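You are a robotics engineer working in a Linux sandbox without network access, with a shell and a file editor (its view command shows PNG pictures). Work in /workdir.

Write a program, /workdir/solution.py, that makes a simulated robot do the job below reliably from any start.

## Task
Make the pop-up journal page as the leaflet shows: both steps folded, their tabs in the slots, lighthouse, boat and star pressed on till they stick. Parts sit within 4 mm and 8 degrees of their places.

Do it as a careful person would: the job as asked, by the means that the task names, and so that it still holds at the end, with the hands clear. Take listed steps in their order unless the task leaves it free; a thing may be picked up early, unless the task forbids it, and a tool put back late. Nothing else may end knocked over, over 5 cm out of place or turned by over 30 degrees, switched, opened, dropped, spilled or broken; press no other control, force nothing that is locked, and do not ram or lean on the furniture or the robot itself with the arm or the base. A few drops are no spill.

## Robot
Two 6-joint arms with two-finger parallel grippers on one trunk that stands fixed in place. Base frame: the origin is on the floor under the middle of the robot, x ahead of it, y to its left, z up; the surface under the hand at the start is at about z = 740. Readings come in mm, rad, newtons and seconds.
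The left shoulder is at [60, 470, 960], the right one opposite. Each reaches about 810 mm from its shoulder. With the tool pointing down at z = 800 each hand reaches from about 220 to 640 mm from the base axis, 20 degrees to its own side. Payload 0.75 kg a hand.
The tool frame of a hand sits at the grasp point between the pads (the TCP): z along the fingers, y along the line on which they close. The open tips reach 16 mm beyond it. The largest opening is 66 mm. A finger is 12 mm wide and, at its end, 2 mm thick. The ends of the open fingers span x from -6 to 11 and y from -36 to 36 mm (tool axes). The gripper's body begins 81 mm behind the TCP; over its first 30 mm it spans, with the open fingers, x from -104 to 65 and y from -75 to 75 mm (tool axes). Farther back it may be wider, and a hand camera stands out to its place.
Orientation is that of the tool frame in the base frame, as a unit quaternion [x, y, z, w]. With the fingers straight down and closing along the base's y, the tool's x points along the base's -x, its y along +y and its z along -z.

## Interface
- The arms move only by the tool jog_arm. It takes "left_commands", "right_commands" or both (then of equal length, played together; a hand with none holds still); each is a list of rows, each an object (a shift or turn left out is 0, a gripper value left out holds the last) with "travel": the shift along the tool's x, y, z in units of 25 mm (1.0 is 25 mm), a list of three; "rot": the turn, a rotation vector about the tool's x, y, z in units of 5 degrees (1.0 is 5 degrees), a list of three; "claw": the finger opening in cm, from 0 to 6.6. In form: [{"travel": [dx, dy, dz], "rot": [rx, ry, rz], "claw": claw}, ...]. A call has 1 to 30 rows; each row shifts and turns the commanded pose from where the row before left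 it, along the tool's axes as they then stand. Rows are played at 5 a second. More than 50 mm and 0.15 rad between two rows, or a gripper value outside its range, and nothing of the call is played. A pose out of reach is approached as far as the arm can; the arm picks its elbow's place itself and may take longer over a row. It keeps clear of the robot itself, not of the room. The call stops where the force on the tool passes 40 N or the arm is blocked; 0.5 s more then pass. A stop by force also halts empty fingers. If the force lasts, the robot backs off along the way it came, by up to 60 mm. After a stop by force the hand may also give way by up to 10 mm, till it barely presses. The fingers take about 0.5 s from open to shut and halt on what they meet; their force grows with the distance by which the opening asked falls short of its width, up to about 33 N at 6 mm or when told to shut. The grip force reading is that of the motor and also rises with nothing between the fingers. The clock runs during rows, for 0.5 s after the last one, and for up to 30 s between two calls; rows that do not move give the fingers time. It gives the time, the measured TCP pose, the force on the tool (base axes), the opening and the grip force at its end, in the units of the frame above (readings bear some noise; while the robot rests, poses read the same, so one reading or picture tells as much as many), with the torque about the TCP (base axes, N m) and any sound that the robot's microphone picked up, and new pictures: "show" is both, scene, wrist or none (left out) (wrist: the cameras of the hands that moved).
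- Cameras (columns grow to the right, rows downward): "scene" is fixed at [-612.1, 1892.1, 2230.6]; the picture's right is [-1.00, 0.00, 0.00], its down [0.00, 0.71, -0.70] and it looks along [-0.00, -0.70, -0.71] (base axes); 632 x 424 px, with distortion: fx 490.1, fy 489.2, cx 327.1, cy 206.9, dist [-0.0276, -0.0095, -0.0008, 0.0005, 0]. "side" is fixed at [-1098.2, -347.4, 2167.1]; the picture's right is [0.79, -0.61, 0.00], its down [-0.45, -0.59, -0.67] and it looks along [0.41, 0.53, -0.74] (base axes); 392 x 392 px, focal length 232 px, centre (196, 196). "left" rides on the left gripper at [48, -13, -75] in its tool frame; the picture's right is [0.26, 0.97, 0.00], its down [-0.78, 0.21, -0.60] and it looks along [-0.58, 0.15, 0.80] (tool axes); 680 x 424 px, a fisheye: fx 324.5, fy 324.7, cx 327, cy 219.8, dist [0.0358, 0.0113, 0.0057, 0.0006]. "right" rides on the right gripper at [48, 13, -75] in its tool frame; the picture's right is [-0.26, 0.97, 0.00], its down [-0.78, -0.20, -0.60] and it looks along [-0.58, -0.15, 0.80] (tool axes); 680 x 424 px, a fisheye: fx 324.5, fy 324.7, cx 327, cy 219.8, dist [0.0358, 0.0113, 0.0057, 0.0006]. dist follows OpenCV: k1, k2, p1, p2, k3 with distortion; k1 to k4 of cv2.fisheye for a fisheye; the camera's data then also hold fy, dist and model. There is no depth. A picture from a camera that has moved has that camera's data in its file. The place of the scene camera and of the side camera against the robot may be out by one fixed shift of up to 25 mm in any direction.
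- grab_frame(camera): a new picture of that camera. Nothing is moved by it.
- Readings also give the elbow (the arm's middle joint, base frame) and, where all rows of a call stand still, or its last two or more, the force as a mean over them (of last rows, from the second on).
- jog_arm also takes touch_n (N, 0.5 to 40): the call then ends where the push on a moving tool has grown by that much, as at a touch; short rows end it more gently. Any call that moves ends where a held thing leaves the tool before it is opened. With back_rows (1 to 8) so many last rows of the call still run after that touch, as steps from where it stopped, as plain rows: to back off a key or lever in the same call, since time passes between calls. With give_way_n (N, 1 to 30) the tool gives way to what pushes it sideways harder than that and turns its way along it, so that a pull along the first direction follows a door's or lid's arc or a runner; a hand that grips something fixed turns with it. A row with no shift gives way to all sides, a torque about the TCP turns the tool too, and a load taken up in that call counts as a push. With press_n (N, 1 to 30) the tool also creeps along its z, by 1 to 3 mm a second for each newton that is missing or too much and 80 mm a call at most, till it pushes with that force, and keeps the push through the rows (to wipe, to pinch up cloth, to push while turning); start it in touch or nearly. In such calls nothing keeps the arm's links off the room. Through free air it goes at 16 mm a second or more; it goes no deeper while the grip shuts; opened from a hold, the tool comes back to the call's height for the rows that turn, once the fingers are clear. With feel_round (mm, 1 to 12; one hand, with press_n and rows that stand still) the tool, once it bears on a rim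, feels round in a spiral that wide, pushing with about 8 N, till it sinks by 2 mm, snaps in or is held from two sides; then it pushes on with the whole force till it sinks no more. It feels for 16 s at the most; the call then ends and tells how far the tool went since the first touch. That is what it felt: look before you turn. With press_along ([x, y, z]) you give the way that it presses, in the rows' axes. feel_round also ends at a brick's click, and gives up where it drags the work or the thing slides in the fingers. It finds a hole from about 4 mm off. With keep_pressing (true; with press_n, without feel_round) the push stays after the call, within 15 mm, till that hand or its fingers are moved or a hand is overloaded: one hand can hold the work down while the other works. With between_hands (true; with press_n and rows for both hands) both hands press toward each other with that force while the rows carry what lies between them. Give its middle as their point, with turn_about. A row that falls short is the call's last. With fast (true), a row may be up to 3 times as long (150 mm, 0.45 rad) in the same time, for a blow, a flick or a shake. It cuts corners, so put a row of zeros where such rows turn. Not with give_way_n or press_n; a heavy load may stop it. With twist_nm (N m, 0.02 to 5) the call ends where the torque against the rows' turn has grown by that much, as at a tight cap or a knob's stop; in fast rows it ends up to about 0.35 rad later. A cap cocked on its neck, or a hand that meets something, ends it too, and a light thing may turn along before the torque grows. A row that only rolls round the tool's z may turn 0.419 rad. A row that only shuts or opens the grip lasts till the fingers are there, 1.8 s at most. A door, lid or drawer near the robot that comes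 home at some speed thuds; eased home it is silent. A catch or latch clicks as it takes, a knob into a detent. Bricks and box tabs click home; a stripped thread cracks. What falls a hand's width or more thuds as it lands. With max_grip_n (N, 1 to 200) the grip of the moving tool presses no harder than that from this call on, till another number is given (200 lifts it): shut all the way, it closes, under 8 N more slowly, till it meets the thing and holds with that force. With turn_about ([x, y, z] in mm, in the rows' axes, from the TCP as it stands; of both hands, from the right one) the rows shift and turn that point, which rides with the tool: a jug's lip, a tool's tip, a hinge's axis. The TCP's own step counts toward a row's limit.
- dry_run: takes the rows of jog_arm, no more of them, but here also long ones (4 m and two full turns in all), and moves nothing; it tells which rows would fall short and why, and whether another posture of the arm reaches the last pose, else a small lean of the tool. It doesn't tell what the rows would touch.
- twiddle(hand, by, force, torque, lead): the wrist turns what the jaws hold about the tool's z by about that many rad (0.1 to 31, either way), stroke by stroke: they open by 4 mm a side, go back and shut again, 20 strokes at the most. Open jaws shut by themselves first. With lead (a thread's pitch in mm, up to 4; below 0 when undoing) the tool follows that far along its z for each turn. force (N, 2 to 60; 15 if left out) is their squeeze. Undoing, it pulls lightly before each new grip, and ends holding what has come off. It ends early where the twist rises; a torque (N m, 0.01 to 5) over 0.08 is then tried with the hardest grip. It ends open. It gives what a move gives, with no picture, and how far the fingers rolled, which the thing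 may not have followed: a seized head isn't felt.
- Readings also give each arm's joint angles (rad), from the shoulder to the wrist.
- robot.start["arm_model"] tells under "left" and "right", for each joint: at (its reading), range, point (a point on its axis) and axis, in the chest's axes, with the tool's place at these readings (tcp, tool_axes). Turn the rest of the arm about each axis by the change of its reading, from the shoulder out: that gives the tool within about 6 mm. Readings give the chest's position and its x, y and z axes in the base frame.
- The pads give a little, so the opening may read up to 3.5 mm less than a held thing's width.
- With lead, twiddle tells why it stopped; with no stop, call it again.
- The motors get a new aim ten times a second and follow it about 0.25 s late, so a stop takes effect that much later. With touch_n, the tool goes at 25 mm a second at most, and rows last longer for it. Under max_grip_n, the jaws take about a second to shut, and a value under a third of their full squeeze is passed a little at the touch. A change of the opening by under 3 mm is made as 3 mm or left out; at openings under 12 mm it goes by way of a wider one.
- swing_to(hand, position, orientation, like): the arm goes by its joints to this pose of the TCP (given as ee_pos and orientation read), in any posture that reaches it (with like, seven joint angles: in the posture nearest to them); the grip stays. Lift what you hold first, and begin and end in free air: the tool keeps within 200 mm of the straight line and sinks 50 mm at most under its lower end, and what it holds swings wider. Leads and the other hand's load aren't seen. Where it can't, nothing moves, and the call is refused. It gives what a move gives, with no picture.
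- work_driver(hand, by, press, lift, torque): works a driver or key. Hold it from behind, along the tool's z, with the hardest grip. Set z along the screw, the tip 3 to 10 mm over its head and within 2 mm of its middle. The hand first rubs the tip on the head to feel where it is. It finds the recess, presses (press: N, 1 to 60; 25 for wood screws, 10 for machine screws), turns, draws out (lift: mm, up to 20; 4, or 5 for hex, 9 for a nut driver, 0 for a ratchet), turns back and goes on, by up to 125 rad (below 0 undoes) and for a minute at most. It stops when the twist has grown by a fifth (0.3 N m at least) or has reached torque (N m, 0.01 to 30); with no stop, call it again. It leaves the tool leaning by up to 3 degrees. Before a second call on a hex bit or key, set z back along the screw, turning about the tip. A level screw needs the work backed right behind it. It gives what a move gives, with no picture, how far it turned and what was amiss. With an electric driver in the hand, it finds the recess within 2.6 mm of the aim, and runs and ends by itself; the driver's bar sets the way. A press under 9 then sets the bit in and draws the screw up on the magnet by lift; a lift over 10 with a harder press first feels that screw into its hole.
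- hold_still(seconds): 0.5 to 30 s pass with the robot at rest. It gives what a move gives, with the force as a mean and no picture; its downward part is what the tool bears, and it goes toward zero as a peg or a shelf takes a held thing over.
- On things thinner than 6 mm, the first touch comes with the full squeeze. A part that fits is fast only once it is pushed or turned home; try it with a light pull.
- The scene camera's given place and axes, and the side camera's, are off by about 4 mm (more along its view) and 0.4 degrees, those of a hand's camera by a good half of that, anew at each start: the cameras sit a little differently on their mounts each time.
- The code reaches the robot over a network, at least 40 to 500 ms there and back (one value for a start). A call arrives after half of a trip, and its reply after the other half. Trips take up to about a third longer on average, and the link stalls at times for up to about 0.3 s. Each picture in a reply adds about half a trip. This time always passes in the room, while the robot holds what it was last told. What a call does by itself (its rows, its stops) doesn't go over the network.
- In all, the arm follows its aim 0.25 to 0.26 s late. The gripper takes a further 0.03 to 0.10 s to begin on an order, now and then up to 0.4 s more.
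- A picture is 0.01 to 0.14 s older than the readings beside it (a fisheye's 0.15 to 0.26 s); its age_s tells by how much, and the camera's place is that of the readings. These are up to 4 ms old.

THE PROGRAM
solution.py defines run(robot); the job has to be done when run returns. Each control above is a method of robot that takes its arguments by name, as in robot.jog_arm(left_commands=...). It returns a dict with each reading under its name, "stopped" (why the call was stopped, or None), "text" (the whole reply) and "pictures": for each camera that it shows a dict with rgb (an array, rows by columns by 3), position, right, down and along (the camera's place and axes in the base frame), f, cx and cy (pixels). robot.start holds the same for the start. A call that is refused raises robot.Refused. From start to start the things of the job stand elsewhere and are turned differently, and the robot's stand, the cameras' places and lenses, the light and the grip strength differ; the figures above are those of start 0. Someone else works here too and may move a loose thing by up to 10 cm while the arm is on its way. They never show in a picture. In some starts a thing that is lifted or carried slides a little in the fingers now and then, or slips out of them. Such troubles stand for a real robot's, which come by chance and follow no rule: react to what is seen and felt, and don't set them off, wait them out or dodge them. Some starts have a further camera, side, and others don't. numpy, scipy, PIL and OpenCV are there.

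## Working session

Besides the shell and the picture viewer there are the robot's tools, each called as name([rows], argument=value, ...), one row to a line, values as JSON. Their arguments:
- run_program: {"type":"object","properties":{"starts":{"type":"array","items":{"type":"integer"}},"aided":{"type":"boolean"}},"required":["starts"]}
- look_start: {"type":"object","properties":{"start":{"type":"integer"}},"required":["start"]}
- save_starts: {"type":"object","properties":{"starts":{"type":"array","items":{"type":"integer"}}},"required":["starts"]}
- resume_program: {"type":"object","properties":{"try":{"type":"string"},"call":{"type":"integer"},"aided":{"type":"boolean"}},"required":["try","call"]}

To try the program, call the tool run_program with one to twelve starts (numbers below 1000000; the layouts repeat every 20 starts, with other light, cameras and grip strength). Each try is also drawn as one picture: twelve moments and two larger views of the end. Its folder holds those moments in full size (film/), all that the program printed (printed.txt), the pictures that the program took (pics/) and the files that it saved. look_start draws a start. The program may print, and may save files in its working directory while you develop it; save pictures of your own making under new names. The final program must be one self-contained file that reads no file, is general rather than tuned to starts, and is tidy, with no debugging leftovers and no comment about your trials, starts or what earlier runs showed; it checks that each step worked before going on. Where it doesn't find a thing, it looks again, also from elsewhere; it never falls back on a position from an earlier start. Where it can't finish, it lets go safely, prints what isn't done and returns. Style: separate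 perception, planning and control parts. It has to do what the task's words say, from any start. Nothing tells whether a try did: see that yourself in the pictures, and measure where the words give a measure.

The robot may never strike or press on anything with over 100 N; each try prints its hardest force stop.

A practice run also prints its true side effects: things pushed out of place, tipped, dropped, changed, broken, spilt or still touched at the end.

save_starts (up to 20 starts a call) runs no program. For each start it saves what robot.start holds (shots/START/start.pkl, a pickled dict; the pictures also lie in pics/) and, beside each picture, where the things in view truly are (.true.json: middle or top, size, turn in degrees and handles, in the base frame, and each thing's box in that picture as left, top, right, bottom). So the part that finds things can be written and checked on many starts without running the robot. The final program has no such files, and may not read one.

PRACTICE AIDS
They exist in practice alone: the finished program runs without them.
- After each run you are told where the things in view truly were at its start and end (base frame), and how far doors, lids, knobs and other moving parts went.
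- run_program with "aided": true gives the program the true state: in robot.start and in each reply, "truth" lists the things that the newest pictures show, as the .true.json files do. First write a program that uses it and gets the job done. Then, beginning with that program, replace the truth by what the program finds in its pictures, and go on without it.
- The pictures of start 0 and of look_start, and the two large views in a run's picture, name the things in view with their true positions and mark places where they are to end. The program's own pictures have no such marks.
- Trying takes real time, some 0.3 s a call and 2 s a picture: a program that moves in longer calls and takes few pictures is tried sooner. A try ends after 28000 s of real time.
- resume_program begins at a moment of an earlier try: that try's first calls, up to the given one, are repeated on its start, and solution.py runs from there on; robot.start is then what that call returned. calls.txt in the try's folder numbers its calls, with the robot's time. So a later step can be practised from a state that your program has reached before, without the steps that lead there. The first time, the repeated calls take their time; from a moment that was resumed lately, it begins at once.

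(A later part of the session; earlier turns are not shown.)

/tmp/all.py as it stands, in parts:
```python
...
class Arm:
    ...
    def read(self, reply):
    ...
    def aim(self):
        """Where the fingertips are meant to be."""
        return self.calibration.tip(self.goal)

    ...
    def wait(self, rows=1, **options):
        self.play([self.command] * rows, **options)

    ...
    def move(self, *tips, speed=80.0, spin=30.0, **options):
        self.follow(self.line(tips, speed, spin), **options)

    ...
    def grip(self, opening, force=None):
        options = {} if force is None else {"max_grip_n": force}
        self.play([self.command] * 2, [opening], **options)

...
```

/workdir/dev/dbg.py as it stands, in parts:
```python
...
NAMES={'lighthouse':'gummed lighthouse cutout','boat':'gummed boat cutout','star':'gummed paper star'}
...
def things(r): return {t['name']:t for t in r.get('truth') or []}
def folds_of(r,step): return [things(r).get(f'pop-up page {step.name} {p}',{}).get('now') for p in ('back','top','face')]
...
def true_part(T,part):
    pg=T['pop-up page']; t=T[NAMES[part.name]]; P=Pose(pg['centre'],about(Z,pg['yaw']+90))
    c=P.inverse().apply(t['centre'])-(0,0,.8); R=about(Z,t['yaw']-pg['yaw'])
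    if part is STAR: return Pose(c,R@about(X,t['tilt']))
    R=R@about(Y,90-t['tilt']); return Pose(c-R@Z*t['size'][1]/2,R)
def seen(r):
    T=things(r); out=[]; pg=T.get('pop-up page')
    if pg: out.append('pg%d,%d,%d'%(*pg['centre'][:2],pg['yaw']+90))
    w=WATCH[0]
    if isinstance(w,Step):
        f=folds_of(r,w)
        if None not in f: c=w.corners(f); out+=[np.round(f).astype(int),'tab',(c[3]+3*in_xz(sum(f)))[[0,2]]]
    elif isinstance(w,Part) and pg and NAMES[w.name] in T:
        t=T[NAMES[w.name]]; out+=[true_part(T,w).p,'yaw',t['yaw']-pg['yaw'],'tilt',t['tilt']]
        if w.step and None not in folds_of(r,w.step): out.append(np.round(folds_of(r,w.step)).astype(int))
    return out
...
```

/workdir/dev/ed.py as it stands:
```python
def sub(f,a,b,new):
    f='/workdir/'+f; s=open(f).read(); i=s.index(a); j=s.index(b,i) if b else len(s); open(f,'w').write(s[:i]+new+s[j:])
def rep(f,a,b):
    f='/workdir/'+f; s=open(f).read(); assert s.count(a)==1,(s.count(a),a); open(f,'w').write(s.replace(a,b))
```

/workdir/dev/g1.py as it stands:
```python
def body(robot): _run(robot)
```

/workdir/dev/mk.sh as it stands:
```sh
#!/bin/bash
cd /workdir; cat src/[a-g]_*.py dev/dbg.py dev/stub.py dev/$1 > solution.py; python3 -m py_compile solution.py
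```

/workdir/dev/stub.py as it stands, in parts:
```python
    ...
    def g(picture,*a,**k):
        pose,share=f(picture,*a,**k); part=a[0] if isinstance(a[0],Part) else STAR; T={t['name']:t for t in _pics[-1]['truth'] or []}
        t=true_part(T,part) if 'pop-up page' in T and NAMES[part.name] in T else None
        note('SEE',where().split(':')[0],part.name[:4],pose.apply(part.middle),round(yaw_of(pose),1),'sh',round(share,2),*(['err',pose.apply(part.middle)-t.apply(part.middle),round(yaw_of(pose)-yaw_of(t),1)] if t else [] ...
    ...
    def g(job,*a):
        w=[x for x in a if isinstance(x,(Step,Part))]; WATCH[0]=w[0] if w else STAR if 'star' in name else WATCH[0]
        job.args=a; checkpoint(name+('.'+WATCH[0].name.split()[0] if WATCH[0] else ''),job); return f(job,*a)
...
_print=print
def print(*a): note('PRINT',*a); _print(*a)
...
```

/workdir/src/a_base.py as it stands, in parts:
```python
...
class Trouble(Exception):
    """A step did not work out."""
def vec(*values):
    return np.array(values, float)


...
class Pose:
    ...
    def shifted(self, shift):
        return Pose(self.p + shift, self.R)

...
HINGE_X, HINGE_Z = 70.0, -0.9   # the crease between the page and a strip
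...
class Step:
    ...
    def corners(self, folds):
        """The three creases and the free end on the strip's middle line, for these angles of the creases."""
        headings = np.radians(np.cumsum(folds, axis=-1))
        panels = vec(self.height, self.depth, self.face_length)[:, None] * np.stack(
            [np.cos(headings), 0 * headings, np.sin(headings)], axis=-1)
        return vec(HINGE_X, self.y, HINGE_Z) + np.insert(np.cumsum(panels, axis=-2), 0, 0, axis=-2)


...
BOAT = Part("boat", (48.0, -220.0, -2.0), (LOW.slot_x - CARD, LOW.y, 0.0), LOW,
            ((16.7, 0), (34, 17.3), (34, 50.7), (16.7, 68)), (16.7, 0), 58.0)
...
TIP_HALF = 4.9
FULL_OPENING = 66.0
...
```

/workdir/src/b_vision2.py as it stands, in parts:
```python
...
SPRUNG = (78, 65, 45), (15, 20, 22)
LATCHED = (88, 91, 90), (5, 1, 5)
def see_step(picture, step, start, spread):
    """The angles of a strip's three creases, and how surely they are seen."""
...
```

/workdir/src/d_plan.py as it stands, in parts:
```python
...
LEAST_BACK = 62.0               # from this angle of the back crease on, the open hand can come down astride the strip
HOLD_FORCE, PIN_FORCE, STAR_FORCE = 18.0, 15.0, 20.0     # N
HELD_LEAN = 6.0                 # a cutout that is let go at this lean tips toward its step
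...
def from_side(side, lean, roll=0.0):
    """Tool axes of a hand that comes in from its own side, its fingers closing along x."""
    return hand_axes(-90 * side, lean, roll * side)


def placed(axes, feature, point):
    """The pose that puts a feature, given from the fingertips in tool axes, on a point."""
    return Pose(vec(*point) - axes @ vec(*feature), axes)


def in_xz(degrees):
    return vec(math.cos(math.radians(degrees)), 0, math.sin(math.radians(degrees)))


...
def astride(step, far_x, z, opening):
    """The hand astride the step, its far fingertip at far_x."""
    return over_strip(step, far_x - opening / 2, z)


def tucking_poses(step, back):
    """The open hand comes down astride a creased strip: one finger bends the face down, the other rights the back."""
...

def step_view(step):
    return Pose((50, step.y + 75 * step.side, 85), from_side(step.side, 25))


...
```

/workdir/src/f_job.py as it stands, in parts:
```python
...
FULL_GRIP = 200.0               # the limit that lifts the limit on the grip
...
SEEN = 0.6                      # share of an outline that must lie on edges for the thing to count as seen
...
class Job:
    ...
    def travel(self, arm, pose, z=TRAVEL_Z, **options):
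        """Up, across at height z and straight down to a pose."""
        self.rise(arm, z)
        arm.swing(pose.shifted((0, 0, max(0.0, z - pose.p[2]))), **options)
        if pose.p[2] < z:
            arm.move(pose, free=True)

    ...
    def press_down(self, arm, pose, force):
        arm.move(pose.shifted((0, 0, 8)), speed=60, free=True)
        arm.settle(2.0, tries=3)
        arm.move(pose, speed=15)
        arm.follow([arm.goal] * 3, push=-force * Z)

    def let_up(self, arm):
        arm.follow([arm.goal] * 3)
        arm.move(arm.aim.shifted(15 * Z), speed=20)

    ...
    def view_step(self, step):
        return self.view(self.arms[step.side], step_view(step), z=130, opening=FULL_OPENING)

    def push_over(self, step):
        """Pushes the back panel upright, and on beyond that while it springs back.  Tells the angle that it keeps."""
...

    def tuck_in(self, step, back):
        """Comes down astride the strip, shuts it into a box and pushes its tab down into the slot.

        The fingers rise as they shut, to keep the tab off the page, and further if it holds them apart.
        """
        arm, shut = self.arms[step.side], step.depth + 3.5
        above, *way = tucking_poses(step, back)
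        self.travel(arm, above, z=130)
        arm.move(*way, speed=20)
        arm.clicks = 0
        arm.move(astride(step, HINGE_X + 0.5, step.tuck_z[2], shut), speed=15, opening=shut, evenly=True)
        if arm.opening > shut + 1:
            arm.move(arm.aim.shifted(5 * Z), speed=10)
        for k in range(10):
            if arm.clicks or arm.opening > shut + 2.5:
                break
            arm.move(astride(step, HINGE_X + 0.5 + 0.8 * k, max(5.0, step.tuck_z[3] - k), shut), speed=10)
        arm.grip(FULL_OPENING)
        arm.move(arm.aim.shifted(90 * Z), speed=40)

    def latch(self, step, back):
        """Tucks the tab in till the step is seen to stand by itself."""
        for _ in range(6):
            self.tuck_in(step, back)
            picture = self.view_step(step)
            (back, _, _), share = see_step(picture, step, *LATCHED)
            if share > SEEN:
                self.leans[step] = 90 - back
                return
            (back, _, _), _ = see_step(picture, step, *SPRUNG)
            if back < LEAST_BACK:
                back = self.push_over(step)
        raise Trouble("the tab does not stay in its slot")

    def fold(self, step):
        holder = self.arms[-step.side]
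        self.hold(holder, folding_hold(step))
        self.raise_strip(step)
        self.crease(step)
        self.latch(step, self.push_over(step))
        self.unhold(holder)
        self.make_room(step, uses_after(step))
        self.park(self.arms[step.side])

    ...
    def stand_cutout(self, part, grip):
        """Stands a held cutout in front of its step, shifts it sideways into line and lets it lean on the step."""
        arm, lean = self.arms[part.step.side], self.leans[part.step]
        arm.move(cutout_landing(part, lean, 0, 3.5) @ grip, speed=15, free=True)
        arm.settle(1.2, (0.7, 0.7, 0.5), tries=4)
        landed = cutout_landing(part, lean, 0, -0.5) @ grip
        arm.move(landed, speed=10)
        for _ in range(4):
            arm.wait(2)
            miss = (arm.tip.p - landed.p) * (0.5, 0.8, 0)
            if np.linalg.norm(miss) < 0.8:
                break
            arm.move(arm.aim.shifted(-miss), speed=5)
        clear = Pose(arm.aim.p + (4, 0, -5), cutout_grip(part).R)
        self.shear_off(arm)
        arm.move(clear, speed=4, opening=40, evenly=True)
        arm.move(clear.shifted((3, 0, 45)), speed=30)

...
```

resume_program(try="068_start106", call=286, aided=true)

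```text
start 106: the program ran to its end; ended at 643 s after 1 calls; force stops 0; side effects: popup page is still touched; picture: runs/074_start106/film.png
truly, at the start (base frame, mm): gummed lighthouse cutout middle [352.0, 200.0, 796.0], turned -90.0 degrees; gummed boat cutout middle [350.0, -240.0, 783.0], turned -90.0 degrees; gummed paper star middle [450.0, 200.0, 779.0], turned -90.0 degrees; pop-up page low step back middle [391.0, -72.0, 750.0], turned to 0.1 degrees (shut 90.0, open 0.0); pop-up page middle [302.0, -20.0, 750.0], turned -90.0 degrees; pop-up page low step top middle [436.0, -72.0, 750.0], turned to 0.0 degrees (shut 90.0, open 0.0); pop-up project board middle [380.0, -20.0, 759.0], turned -90.0 degrees; pop-up page low step face middle [481.0, -72.0, 750.0], turned to 0.0 degrees (shut 90.0, open 0.0); pop-up page tall step back middle [398.0, 38.0, 750.0], turned to 0.1 degrees (shut 90.0, open 0.0); pop-up page tall step top middle [443.0, 38.0, 750.0], turned to 0.0 degrees (shut 90.0, open 0.0); pop-up page tall step face middle [488.0, 38.0, 750.0], turned to 0.0 degrees (shut 90.0, open 0.0); pop-up leaflet middle [655.0, -20.0, 873.0], turned -90.0 degrees
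truly, at the end (base frame, mm): gummed lighthouse cutout middle [337.0, 40.0, 798.0], turned -89.0 degrees; gummed boat cutout middle [326.0, -69.0, 784.0], turned -89.0 degrees; gummed paper star middle [452.0, 201.0, 779.0], turned -90.0 degrees; pop-up page low step top middle [355.0, -69.0, 788.0], turned to 93.6 degrees (shut 90.0, open 0.0); pop-up page low step face middle [327.0, -69.0, 771.0], turned to 84.9 degrees (shut 90.0, open 0.0); pop-up page low step back middle [379.0, -69.0, 769.0], turned to 85.0 degrees (shut 90.0, open 0.0); pop-up page tall step face middle [339.0, 41.0, 777.0], turned to 92.2 degrees (shut 90.0, open 0.0); pop-up project board middle [382.0, -19.0, 759.0], turned -90.0 degrees; pop-up page middle [307.0, -17.0, 750.0], turned -89.0 degrees; pop-up page tall step top middle [358.0, 41.0, 802.0], turned to 88.7 degrees (shut 90.0, open 0.0); pop-up page tall step back middle [377.0, 41.0, 776.0], turned to 89.8 degrees (shut 90.0, open 0.0); pop-up leaflet middle [655.0, -20.0, 873.0], turned -90.0 degrees
truly, parts that move: pop-up page low step back turns from 90 (shut) to 0 (open) degrees: 0.1 at the start, 0 to 86.6 on the way, 85 at the end; pop-up page low step top turns from 90 (shut) to 0 (open) degrees: 0 at the start, 0 to 109.1 on the way, 93.6 at the end; pop-up page low step face turns from 90 (shut) to 0 (open) degrees: 0 at the start, 0 to 97.8 on the way, 84.9 at the end; pop-up page tall step back turns from 90 (shut) to 0 (open) degrees: 0.1 at the start, 0 to 135.5 on the way, 89.8 at the end; pop-up page tall step top turns from 90 (shut) to 0 (open) degrees: 0 at the start, 0 to 106.9 on the way, 88.7 at the end; pop-up page tall step face turns from 90 (shut) to 0 (open) degrees: 0 at the start, 0 to 94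 on the way, 92.2 at the end
t 642.1 R [362.1, -79.7, 790.4] [-0.62, 0.717, 0.222, 0.226] w 65.7 g 0.0 F [0.8, -0.6, 1.4] None
page [307.0, -17.0, 750.0] -89.0 boat [  9.9 -52.3   0.2] -89.0 76 folds [85.0, 93.6, 84.9] tab [16.9 -0.5]
t 643.1 R [361.9, -79.8, 790.2] [-0.62, 0.718, 0.222, 0.226] w 65.7 g 0.0 F [1.3, 0.5, 1.0] None
page [307.0, -17.0, 750.0] -89.0 boat [  9.9 -52.3   0.2] -89.0 76 folds [85.0, 93.6, 84.9] tab [16.9 -0.5]
```

resume_program(try="068_start106", call=289, aided=true)

```text
start 106: the program ran to its end; ended at 655 s after 1 calls; force stops 0; side effects: popup page is still touched; picture: runs/075_start106/film.png
truly, at the start (base frame, mm): gummed lighthouse cutout middle [352.0, 200.0, 796.0], turned -90.0 degrees; gummed boat cutout middle [350.0, -240.0, 783.0], turned -90.0 degrees; gummed paper star middle [450.0, 200.0, 779.0], turned -90.0 degrees; pop-up page low step back middle [391.0, -72.0, 750.0], turned to 0.1 degrees (shut 90.0, open 0.0); pop-up page middle [302.0, -20.0, 750.0], turned -90.0 degrees; pop-up page low step top middle [436.0, -72.0, 750.0], turned to 0.0 degrees (shut 90.0, open 0.0); pop-up project board middle [380.0, -20.0, 759.0], turned -90.0 degrees; pop-up page low step face middle [481.0, -72.0, 750.0], turned to 0.0 degrees (shut 90.0, open 0.0); pop-up page tall step back middle [398.0, 38.0, 750.0], turned to 0.1 degrees (shut 90.0, open 0.0); pop-up page tall step top middle [443.0, 38.0, 750.0], turned to 0.0 degrees (shut 90.0, open 0.0); pop-up page tall step face middle [488.0, 38.0, 750.0], turned to 0.0 degrees (shut 90.0, open 0.0); pop-up leaflet middle [655.0, -20.0, 873.0], turned -90.0 degrees
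truly, at the end (base frame, mm): gummed lighthouse cutout middle [337.0, 40.0, 798.0], turned -89.0 degrees; gummed boat cutout middle [327.0, -70.0, 785.0], turned -89.0 degrees; gummed paper star middle [452.0, 201.0, 779.0], turned -90.0 degrees; pop-up page low step top middle [355.0, -70.0, 789.0], turned to 93.3 degrees (shut 90.0, open 0.0); pop-up page low step face middle [327.0, -70.0, 771.0], turned to 85.9 degrees (shut 90.0, open 0.0); pop-up page low step back middle [380.0, -69.0, 769.0], turned to 84.7 degrees (shut 90.0, open 0.0); pop-up page tall step face middle [339.0, 40.0, 777.0], turned to 92.2 degrees (shut 90.0, open 0.0); pop-up page middle [307.0, -18.0, 750.0], turned -89.0 degrees; pop-up project board middle [382.0, -19.0, 759.0], turned -90.0 degrees; pop-up page tall step top middle [358.0, 40.0, 803.0], turned to 88.7 degrees (shut 90.0, open 0.0); pop-up page tall step back middle [377.0, 41.0, 776.0], turned to 89.8 degrees (shut 90.0, open 0.0); pop-up leaflet middle [655.0, -20.0, 873.0], turned -90.0 degrees
truly, parts that move: pop-up page low step back turns from 90 (shut) to 0 (open) degrees: 0.1 at the start, 0.1 to 85 on the way, 84.7 at the end; pop-up page low step top turns from 90 (shut) to 0 (open) degrees: 0 at the start, 0 to 93.6 on the way, 93.3 at the end; pop-up page low step face turns from 90 (shut) to 0 (open) degrees: 0 at the start, 0 to 85.9 on the way, 85.9 at the end; pop-up page tall step back turns from 90 (shut) to 0 (open) degrees: 0.1 at the start, 0.1 to 89.8 on the way, 89.8 at the end; pop-up page tall step top turns from 90 (shut) to 0 (open) degrees: 0 at the start, 0 to 88.8 on the way, 88.7 at the end; pop-up page tall step face turns from 90 (shut) to 0 (open) degrees: 0 at the start, 0 to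 92.2 on the way, 92.2 at the end
t 653.5 R [360.9, -81.3, 788.7] [-0.623, 0.718, 0.219, 0.222] w 66.0 g 0.0 F [-1.2, -0.9, 0.9] None
page [307.0, -18.0, 750.0] -89.0 boat [ 15.6 -51.3   0.4] -89.0 84 folds [84.7, 93.3, 85.9] tab [17.4 -0. ]
t 654.5 R [360.8, -81.3, 788.5] [-0.623, 0.718, 0.219, 0.222] w 66.0 g 0.0 F [0.0, -0.7, 0.4] None
page [307.0, -18.0, 750.0] -89.0 boat [ 15.5 -52.3   0.4] -89.0 84 folds [84.7, 93.3, 85.9] tab [17.4 -0. ]
```

```bash
cd /workdir && cat > dev/p2.py <<'EOF'
class Lab:
    def __init__(s,robot,hand,part): s.robot,s.hand,s.part,s.r=robot,hand,part,robot.start; s.show('start')
    def show(s,tag):
        r=s.r; T=things(r); h=s.hand; t=T[NAMES[s.part.name]]; st=s.part.step; f=folds_of(r,st); c=st.corners(f)
        _print(tag,r[h+'_ee_pos'],'w',r[h+'_grip_width'],'Fz',r[h+'_contact_force'][2],'pg',T['pop-up page']['centre'][:2],T['pop-up page']['yaw'],'part',true_part(T,s.part).p,t['tilt'],f,(c[3]+3*in_xz(sum(f)))[[0,2]],r.get('heard') or '')
    def mv(s,d,rows,w=None,evenly=False,rot=(0,0,0),**o):
        R=Rotation.from_quat(s.r[s.hand+'_orientation']).as_matrix(); w0=s.r[s.hand+'_grip_width']
        L=[{'travel':(R.T@vec(*d)/rows/25).tolist(),'rot':(R.T@vec(*rot)/rows/5).tolist(),**({} if w is None else {'claw':(w0+(w-w0)*(k+1)/rows if evenly else w)/10})} for k in range(rows)]+[{}]
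        s.r=s.robot.jog_arm(**{s.hand+'_commands':L},**o); s.show(str(d)+str(w))
EOF
cat dev/p2.py > dev/p3.py; cat >> dev/p3.py <<'EOF'
def body(robot):
    L=Lab(robot,'right',BOAT)
    L.mv((0,0,0),2)
    L.mv((0.5,0,-2),2)
    L.mv((0.5,0,-2),2)
    L.mv((0.5,0,-2),2)
    L.mv((0,0,0),2,12)
    L.mv((0,0,0),2,18)
    L.mv((2,0,3),6,40,True)
EOF
dev/mk.sh p3.py
```

```text
(no output)
```

resume_program(try="068_start139", call=245, aided=true)

```text
start 139: the program ran to its end; ended at 540 s after 7 calls; force stops 0; side effects: popup page low top is still touched; picture: runs/076_start139/film.png
truly, at the start (base frame, mm): gummed lighthouse cutout middle [402.0, 250.0, 796.0], turned -90.0 degrees; gummed boat cutout middle [400.0, -190.0, 783.0], turned -90.0 degrees; gummed paper star middle [500.0, 250.0, 779.0], turned -90.0 degrees; pop-up page middle [352.0, 30.0, 750.0], turned -90.0 degrees; pop-up page low step back middle [441.0, -22.0, 750.0], turned to 0.1 degrees (shut 90.0, open 0.0); pop-up page low step top middle [486.0, -22.0, 750.0], turned to 0.0 degrees (shut 90.0, open 0.0); pop-up project board middle [430.0, 30.0, 759.0], turned -90.0 degrees; pop-up page low step face middle [531.0, -22.0, 750.0], turned to 0.0 degrees (shut 90.0, open 0.0); pop-up page tall step back middle [448.0, 88.0, 750.0], turned to 0.1 degrees (shut 90.0, open 0.0); pop-up page tall step top middle [493.0, 88.0, 750.0], turned to 0.0 degrees (shut 90.0, open 0.0); pop-up page tall step face middle [538.0, 88.0, 750.0], turned to 0.0 degrees (shut 90.0, open 0.0); cotton cloth middle [598.0, 569.0, 759.0], its own corners [[669.0, 681.0, 755.0], [573.0, 645.0, 741.0], [464.0, 637.0, 741.0], [644.0, 463.0, 741.0]], 31% lying open
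truly, at the end (base frame, mm): gummed lighthouse cutout middle [385.0, 91.0, 798.0], turned -87.0 degrees; gummed boat cutout middle [380.0, -19.0, 785.0], turned -87.0 degrees; gummed paper star middle [501.0, 250.0, 779.0], turned -90.0 degrees; pop-up page low step top middle [408.0, -18.0, 788.0], turned to 95.7 degrees (shut 90.0, open 0.0); pop-up page low step face middle [381.0, -20.0, 769.0], turned to 85.2 degrees (shut 90.0, open 0.0); pop-up page low step back middle [432.0, -17.0, 769.0], turned to 84.4 degrees (shut 90.0, open 0.0); pop-up page middle [358.0, 31.0, 750.0], turned -87.0 degrees; pop-up project board middle [431.0, 30.0, 759.0], turned -90.0 degrees; pop-up page tall step face middle [388.0, 91.0, 776.0], turned to 90.1 degrees (shut 90.0, open 0.0); pop-up page tall step top middle [406.0, 92.0, 802.0], turned to 91.0 degrees (shut 90.0, open 0.0); pop-up page tall step back middle [425.0, 93.0, 776.0], turned to 89.2 degrees (shut 90.0, open 0.0); pop-up leaflet middle [712.0, 53.0, 873.0], turned -89.0 degrees; cotton cloth middle [598.0, 569.0, 759.0], its own corners [[669.0, 681.0, 755.0], [573.0, 645.0, 741.0], [464.0, 637.0, 741.0], [644.0, 463.0, 741.0]], 31% lying open
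truly, parts that move: pop-up page low step back turns from 90 (shut) to 0 (open) degrees: 0.1 at the start, 0.1 to 84.4 on the way, 84.4 at the end; pop-up page low step top turns from 90 (shut) to 0 (open) degrees: 0 at the start, 0 to 95.7 on the way, 95.7 at the end; pop-up page low step face turns from 90 (shut) to 0 (open) degrees: 0 at the start, 0 to 85.3 on the way, 85.2 at the end; pop-up page tall step back turns from 90 (shut) to 0 (open) degrees: 0.1 at the start, 0.1 to 89.3 on the way, 89.2 at the end; pop-up page tall step top turns from 90 (shut) to 0 (open) degrees: 0 at the start, 0 to 91 on the way, 91 at the end; pop-up page tall step face turns from 90 (shut) to 0 (open) degrees: 0 at the start, 0 to 90.1 on the way, 90.1 at the end
start [378.0, -22.7, 812.8] w 8.2 Fz 2.4 pg [355.0, 32.0] -89.0 part [ 15.  -51.3   0.5] 83 [84.1, 94.3, 85.3] [17.6 -0.4] 
(0, 0, 0)None [377.7, -22.8, 812.3] w 8.2 Fz 0.8 pg [355.0, 32.0] -89.0 part [ 15.  -51.3   0.5] 83 [84.1, 94.3, 85.3] [17.6 -0.4] 
(0.5, 0, -2)None [377.2, -23.8, 808.4] w 8.1 Fz 0.6 pg [354.0, 32.0] -89.0 part [ 16.  -51.4   0.5] 83 [84.1, 94.3, 85.2] [17.6 -0.4] 
(0.5, 0, -2)None [377.4, -23.2, 806.8] w 8.1 Fz 1.3 pg [355.0, 32.0] -89.0 part [ 15.  -50.3   0.5] 83 [84.1, 94.3, 85.2] [17.6 -0.4] 
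(0.5, 0, -2)None [377.0, -23.9, 804.2] w 8.1 Fz 1.5 pg [355.0, 32.0] -89.0 part [ 15.  -50.3   0.5] 83 [84.1, 94.3, 85.2] [17.6 -0.4] 
(0, 0, 0)12 [376.0, -23.4, 804.5] w 12.1 Fz -0.1 pg [355.0, 32.0] -89.0 part [ 15.  -51.3   0.5] 83 [84.1, 94.5, 85.2] [17.7 -0.6] 
(0, 0, 0)18 [375.8, -23.5, 804.6] w 18.1 Fz -0.9 pg [356.0, 32.0] -88.0 part [ 13.5 -50.7   0.5] 82 [84.3, 94.7, 85.2] [17.8 -1. ] 
(2, 0, 3)40 [375.8, -22.7, 805.0] w 40.0 Fz 1.4 pg [358.0, 31.0] -87.0 part [ 14.  -51.1   0.6] 81 [84.4, 95.7, 85.2] [18.5 -2. ]
```

```bash
cd /workdir && cat dev/p2.py > dev/p3.py; cat >> dev/p3.py <<'EOF'
def body(robot):
    L=Lab(robot,'right',BOAT)
    def pic(n): cv2.imwrite(n+'.png',np.asarray(L.r['pictures']['right']['rgb'])[::-1,::-1,::-1].astype(np.uint8))
    L.mv((0,0,0),1,show='wrist'); pic('q0')
    L.mv((0,0,0),2,12,show='wrist'); pic('q1')
    L.mv((0,0,0),2,16,show='wrist'); pic('q2')
    L.mv((0,0,0),2,22,show='wrist'); pic('q3')
    L.mv((0,0,0),2,8)
    L.mv((0,0,-4),3,8)
    L.mv((0,0,0),2,16)
    L.mv((2,0,3),6,40,True)
EOF
dev/mk.sh p3.py
```

```text
(no output)
```

resume_program(try="068_start139", call=245, aided=true)

```text
start 139: the program ran to its end; ended at 543 s after 8 calls; force stops 0; side effects: none; picture: runs/077_start139/film.png
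truly, at the start (base frame, mm): gummed lighthouse cutout middle [402.0, 250.0, 796.0], turned -90.0 degrees; gummed boat cutout middle [400.0, -190.0, 783.0], turned -90.0 degrees; gummed paper star middle [500.0, 250.0, 779.0], turned -90.0 degrees; pop-up page middle [352.0, 30.0, 750.0], turned -90.0 degrees; pop-up page low step back middle [441.0, -22.0, 750.0], turned to 0.1 degrees (shut 90.0, open 0.0); pop-up page low step top middle [486.0, -22.0, 750.0], turned to 0.0 degrees (shut 90.0, open 0.0); pop-up project board middle [430.0, 30.0, 759.0], turned -90.0 degrees; pop-up page low step face middle [531.0, -22.0, 750.0], turned to 0.0 degrees (shut 90.0, open 0.0); pop-up page tall step back middle [448.0, 88.0, 750.0], turned to 0.1 degrees (shut 90.0, open 0.0); pop-up page tall step top middle [493.0, 88.0, 750.0], turned to 0.0 degrees (shut 90.0, open 0.0); pop-up page tall step face middle [538.0, 88.0, 750.0], turned to 0.0 degrees (shut 90.0, open 0.0); cotton cloth middle [598.0, 569.0, 759.0], its own corners [[669.0, 681.0, 755.0], [573.0, 645.0, 741.0], [464.0, 637.0, 741.0], [644.0, 463.0, 741.0]], 31% lying open
truly, at the end (base frame, mm): gummed lighthouse cutout middle [384.0, 91.0, 798.0], turned -88.0 degrees; gummed boat cutout middle [376.0, -19.0, 785.0], turned -88.0 degrees; gummed paper star middle [501.0, 250.0, 779.0], turned -90.0 degrees; pop-up page low step top middle [405.0, -19.0, 788.0], turned to 95.5 degrees (shut 90.0, open 0.0); pop-up page low step face middle [377.0, -20.0, 770.0], turned to 85.2 degrees (shut 90.0, open 0.0); pop-up page low step back middle [429.0, -18.0, 769.0], turned to 84.3 degrees (shut 90.0, open 0.0); pop-up page middle [355.0, 31.0, 750.0], turned -88.0 degrees; pop-up project board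 middle [431.0, 30.0, 759.0], turned -90.0 degrees; pop-up page tall step top middle [405.0, 91.0, 802.0], turned to 91.0 degrees (shut 90.0, open 0.0); pop-up page tall step face middle [387.0, 90.0, 776.0], turned to 90.1 degrees (shut 90.0, open 0.0); pop-up page tall step back middle [424.0, 91.0, 776.0], turned to 89.2 degrees (shut 90.0, open 0.0); pop-up leaflet middle [712.0, 53.0, 873.0], turned -89.0 degrees; cotton cloth middle [598.0, 569.0, 759.0], its own corners [[669.0, 681.0, 755.0], [573.0, 645.0, 741.0], [464.0, 637.0, 741.0], [644.0, 463.0, 741.0]], 31% lying open
truly, parts that move: pop-up page low step back turns from 90 (shut) to 0 (open) degrees: 0.1 at the start, 0.1 to 84.3 on the way, 84.3 at the end; pop-up page low step top turns from 90 (shut) to 0 (open) degrees: 0 at the start, 0 to 95.5 on the way, 95.5 at the end; pop-up page low step face turns from 90 (shut) to 0 (open) degrees: 0 at the start, 0 to 85.3 on the way, 85.2 at the end; pop-up page tall step back turns from 90 (shut) to 0 (open) degrees: 0.1 at the start, 0.1 to 89.3 on the way, 89.2 at the end; pop-up page tall step top turns from 90 (shut) to 0 (open) degrees: 0 at the start, 0 to 91 on the way, 91 at the end; pop-up page tall step face turns from 90 (shut) to 0 (open) degrees: 0 at the start, 0 to 90.1 on the way, 90.1 at the end
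start [378.0, -22.7, 812.8] w 8.2 Fz 2.4 pg [355.0, 32.0] -89.0 part [ 15.  -51.3   0.5] 83 [84.1, 94.3, 85.3] [17.6 -0.4] 
(0, 0, 0)None [377.8, -22.8, 812.3] w 8.2 Fz 0.8 pg [355.0, 32.0] -89.0 part [ 15.  -51.3   0.5] 83 [84.1, 94.3, 85.3] [17.6 -0.4] 
(0, 0, 0)12 [377.1, -22.7, 811.9] w 12.2 Fz 1.5 pg [355.0, 32.0] -89.0 part [ 15.  -51.3   0.5] 83 [84.1, 94.3, 85.3] [17.6 -0.4] 
(0, 0, 0)16 [376.6, -22.5, 811.5] w 16.2 Fz 1.3 pg [355.0, 32.0] -89.0 part [ 15.  -51.3   0.5] 83 [84.1, 94.3, 85.3] [17.6 -0.4] 
(0, 0, 0)22 [377.2, -22.3, 810.9] w 22.2 Fz 0.8 pg [355.0, 32.0] -89.0 part [ 15.  -51.3   0.5] 83 [84.1, 94.3, 85.3] [17.6 -0.4] 
(0, 0, 0)8 [376.3, -23.2, 809.0] w 7.2 Fz 0.6 pg [354.0, 32.0] -89.0 part [ 15.  -51.3   0.5] 83 [84.1, 94.3, 85.3] [17.6 -0.4] 
(0, 0, -4)8 [377.0, -22.4, 808.5] w 7.2 Fz 0.7 pg [354.0, 32.0] -89.0 part [ 15.  -51.3   0.5] 83 [84.1, 94.3, 85.3] [17.6 -0.4] 
(0, 0, 0)16 [375.2, -24.3, 804.9] w 16.1 Fz -0.1 pg [354.0, 32.0] -89.0 part [ 15.  -51.3   0.5] 83 [84.1, 94.3, 85.3] [17.6 -0.4] 
(2, 0, 3)40 [373.8, -23.0, 805.2] w 39.9 Fz 0.1 pg [355.0, 31.0] -88.0 part [ 15.1 -50.7   0.5] 83 [84.3, 95.5, 85.2] [18.4 -1.8]
```

```bash
cd /workdir && cat > dev/d.sh <<'EOF'
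#!/bin/bash
# tab depth and lean through a run: dev/d.sh 066
for r in /workdir/runs/$1_start*; do [ -f $r/notes.txt ] && python3 - $r <<'P'
import re,sys,math
L=open(sys.argv[1]+'/notes.txt').read().split('\n')
def tab(f,h,d):
    a=[math.radians(sum(f[:k+1])) for k in range(3)]; return -0.9+h*math.sin(a[0])+d*math.sin(a[1])+(h+1)*math.sin(a[2])
out={'tall':[], 'low':[]}; cur=None; last=None
for l in L:
    m=re.match(r'checkpoint (\w+)\.(\w+)',l)
    if m: cur={'lighthouse':'tall','boat':'low'}.get(m.group(2),m.group(2)); continue
    m=re.match(r'#\d+ (\w+):(\d+) (.) .* w ([\d.]+) g.* \[(-?[\d.]+) (-?[\d.]+) (-?[\d.]+) ?\](?: tab \[([^]]*)\])?',l)
    if not m or cur not in out or m.group(3)!='lr'[cur=='low']: continue
    fn=m.group(1)
    if fn not in ('tuck_in','latch','press_home','press_down','let_up','draw_page','stand_cutout','press_cutout'): continue
    f=list(map(float,m.group(5,6,7)))
    if sum(f)<255: continue
    z=float(m.group(8).split()[1]) if m.group(8) else tab(f,*((52,38) if cur=='tall' else (38,52)))
    e=(fn,'%.0f/%.1f'%(f[0],z))
    if out[cur] and out[cur][-1][0]==fn:
        if out[cur][-1][-1]!=e[1]: out[cur][-1]+=(e[1],)
    else: out[cur].append(e)
for k,v in out.items(): print(sys.argv[1].split('start')[1],k,' | '.join(e[0][:7]+' '+' '.join(e[1:][-4:]) for e in v))
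P
done
EOF
chmod +x dev/d.sh; sed -i 's/out.append(np.round(folds_of(r,w.step)).astype(int))/out+=[np.round(folds_of(r,w.step)).astype(int),"tab",(w.step.corners(folds_of(r,w.step))[3]+3*in_xz(sum(folds_of(r,w.step))))[[0,2]]]/' dev/dbg.py; dev/d.sh 066; dev/d.sh 069
```

```text
17 tall tuck_in 91/2.8 91/-1.4 | latch 91/-1.4 | draw_pa 91/-1.4 91/-1.3 91/-1.4 | stand_c 91/-1.2 | press_c 91/-1.2
17 low tuck_in 87/1.6 87/-1.2 | latch 87/-1.2 | draw_pa 87/-1.2 | stand_c 86/-0.1 | press_c 86/-0.1 88/-1.9
18 tall tuck_in 91/2.2 93/-1.6 | latch 93/-1.6 | stand_c 93/-1.8 | press_c 93/-1.8 92/-1.2
18 low tuck_in 89/0.4 87/-0.6 87/-0.7 | latch 87/-0.7 | stand_c 87/-0.9 | press_c 87/-0.9 88/-1.9
29 tall tuck_in 89/3.9 91/-1.4 | latch 91/-1.4 | draw_pa 91/-1.4 91/-1.6 | stand_c 90/-1.2 | press_c 90/-1.2
29 low tuck_in 89/1.4 85/-1.0 | latch 85/-1.0 | draw_pa 85/-1.0 85/-0.9 | stand_c 85/-0.1 | press_c 85/-0.1 87/-1.9 88/-1.9
33 tall tuck_in 89/4.0 91/-1.4 | latch 91/-1.4 | stand_c 91/-1.2 | press_c 91/-1.2 90/-1.2
33 low tuck_in 89/3.2 87/-1.2 | latch 87/-1.2 | stand_c 87/-1.0 | press_c 87/-0.9 88/-1.9
67 tall tuck_in 88/3.5 87/-0.9 | latch 87/-0.9 | stand_c 87/-0.6 | press_c 87/-0.6 89/-1.9
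67 low tuck_in 89/4.4 86/-1.3 | latch 86/-1.2 | stand_c 86/-0.9 | press_c 87/-1.9 86/-1.1 87/-1.9 87/-1.0
75 tall tuck_in 82/-0.2 82/-0.3 82/-0.9 82/-0.8 | latch 82/-0.8 | stand_c 82/-0.6 | press_c 82/-0.6 84/-2.0 86/-2.0 88/-1.9
75 low tuck_in 86/7.4 85/-0.8 | latch 85/-0.8 | stand_c 85/-0.0 | press_c 85/-0.0 87/-1.9 88/-1.9
106 tall tuck_in 85/0.3 84/-0.3 84/-0.8 84/-0.7 | latch 84/-0.7 | stand_c 84/-0.5 | press_c 87/-1.3 87/-0.6 88/-0.6 90/-0.6
106 low tuck_in 90/2.1 88/-1.3 | latch 88/-1.3 | stand_c 87/-1.0 | press_c 87/-1.0 89/-2.8 89/-1.9 90/-2.8
139 tall tuck_in 87/7.4 86/-0.8 | latch 86/-0.8 | stand_c 86/-0.5 | press_c 86/-0.5 88/-1.9 89/-1.9
139 low tuck_in 88/1.1 88/-1.5 | latch 88/-1.5 | stand_c 88/-1.0 | press_c 88/-1.0 89/-1.9 88/-1.9
```

```bash
cd /workdir && cat > /tmp/e.py <<'EOF'
exec(open('/workdir/dev/ed.py').read())
sub('src/f_job.py','    def tuck_in(self, step, back):','    def fold(self, step):','''    def tuck_in(self, step, back):
        """Comes down astride the strip, shuts it into a box, pushes its tab down into the slot and squeezes it square.

        The fingers rise as they shut, to keep the tab off the page, and further if it holds them apart.
        """
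        arm, shut = self.arms[step.side], step.depth + 3.5
        above, *way = tucking_poses(step, back)
        self.travel(arm, above, z=130)
        arm.move(*way, speed=20)
        arm.clicks = 0
        arm.move(astride(step, HINGE_X + 0.5, step.tuck_z[2], shut), speed=15, opening=shut, evenly=True)
        if arm.opening > shut + 1:
            arm.move(arm.aim.shifted(5 * Z), speed=10)
        for k in range(10):
            if arm.clicks or arm.opening > shut + 2.5:
                break
            arm.move(astride(step, HINGE_X + 0.5 + 0.8 * k, max(5.0, step.tuck_z[3] - k), shut), speed=10)
        if arm.clicks:
            arm.move(astride(step, HINGE_X, max(5.0, min(step.tuck_z[3], arm.aim.p[2] - 2)), step.depth), speed=10)
            arm.grip(0, 15)
            arm.wait(3)
        arm.grip(FULL_OPENING, FULL_GRIP)
        arm.move(arm.aim.shifted(90 * Z), speed=40)

    def stands(self, step):
        """Whether a step is seen to stand by itself.  Notes how far it leans."""
        (back, _, _), share = see_step(self.view_step(step), step, *LATCHED)
        self.leans[step] = 90 - back
        return share > SEEN

    def press_home(self, step):
        """Presses on a step's top to sink its tab all the way."""
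        arm, pose = self.arms[step.side], over_tab(step, self.leans[step])
        self.travel(arm, pose.shifted(25 * Z), z=85, opening=0)
        self.press_down(arm, pose, TAB_FORCE)
        self.let_up(arm)

    def latch(self, step, back):
        """Tucks the tab in and presses it home, till it stays there."""
        for _ in range(6):
            self.tuck_in(step, back)
            if self.stands(step):
                self.press_home(step)
                if self.stands(step):
                    return
            (back, _, _), _ = see_step(self.view_step(step), step, *SPRUNG)
            if back < LEAST_BACK:
                back = self.push_over(step)
        raise Trouble("the tab does not stay in its slot")

''')
rep('src/f_job.py','''        arm.move(clear, speed=4, opening=40, evenly=True)
''','''        arm.grip(30)
        arm.move(clear, speed=10, opening=40)
''')
rep('src/d_plan.py','''def step_view(step):''','''def over_tab(step, lean):
    """The shut fingertips on a folded step's top, just behind its face, which leans back by so much."""
    return placed(from_side(step.side, 20), (TIP_HALF, 0, 0),
                  (step.slot_x + 6 + step.height * math.sin(math.radians(lean)), step.y, step.height))


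def step_view(step):''')
rep('src/d_plan.py','HOLD_FORCE, PIN_FORCE, STAR_FORCE = 18.0, 15.0, 20.0     # N','HOLD_FORCE, TAB_FORCE, PIN_FORCE, STAR_FORCE = 18.0, 4.0, 15.0, 20.0    # N')
EOF
python3 /tmp/e.py; sed -i "s/'tuck_in','latch','press_home'/'tuck_in','latch','stands','press_home'/" dev/d.sh; dev/mk.sh g1.py
```

```text
(no output)
```

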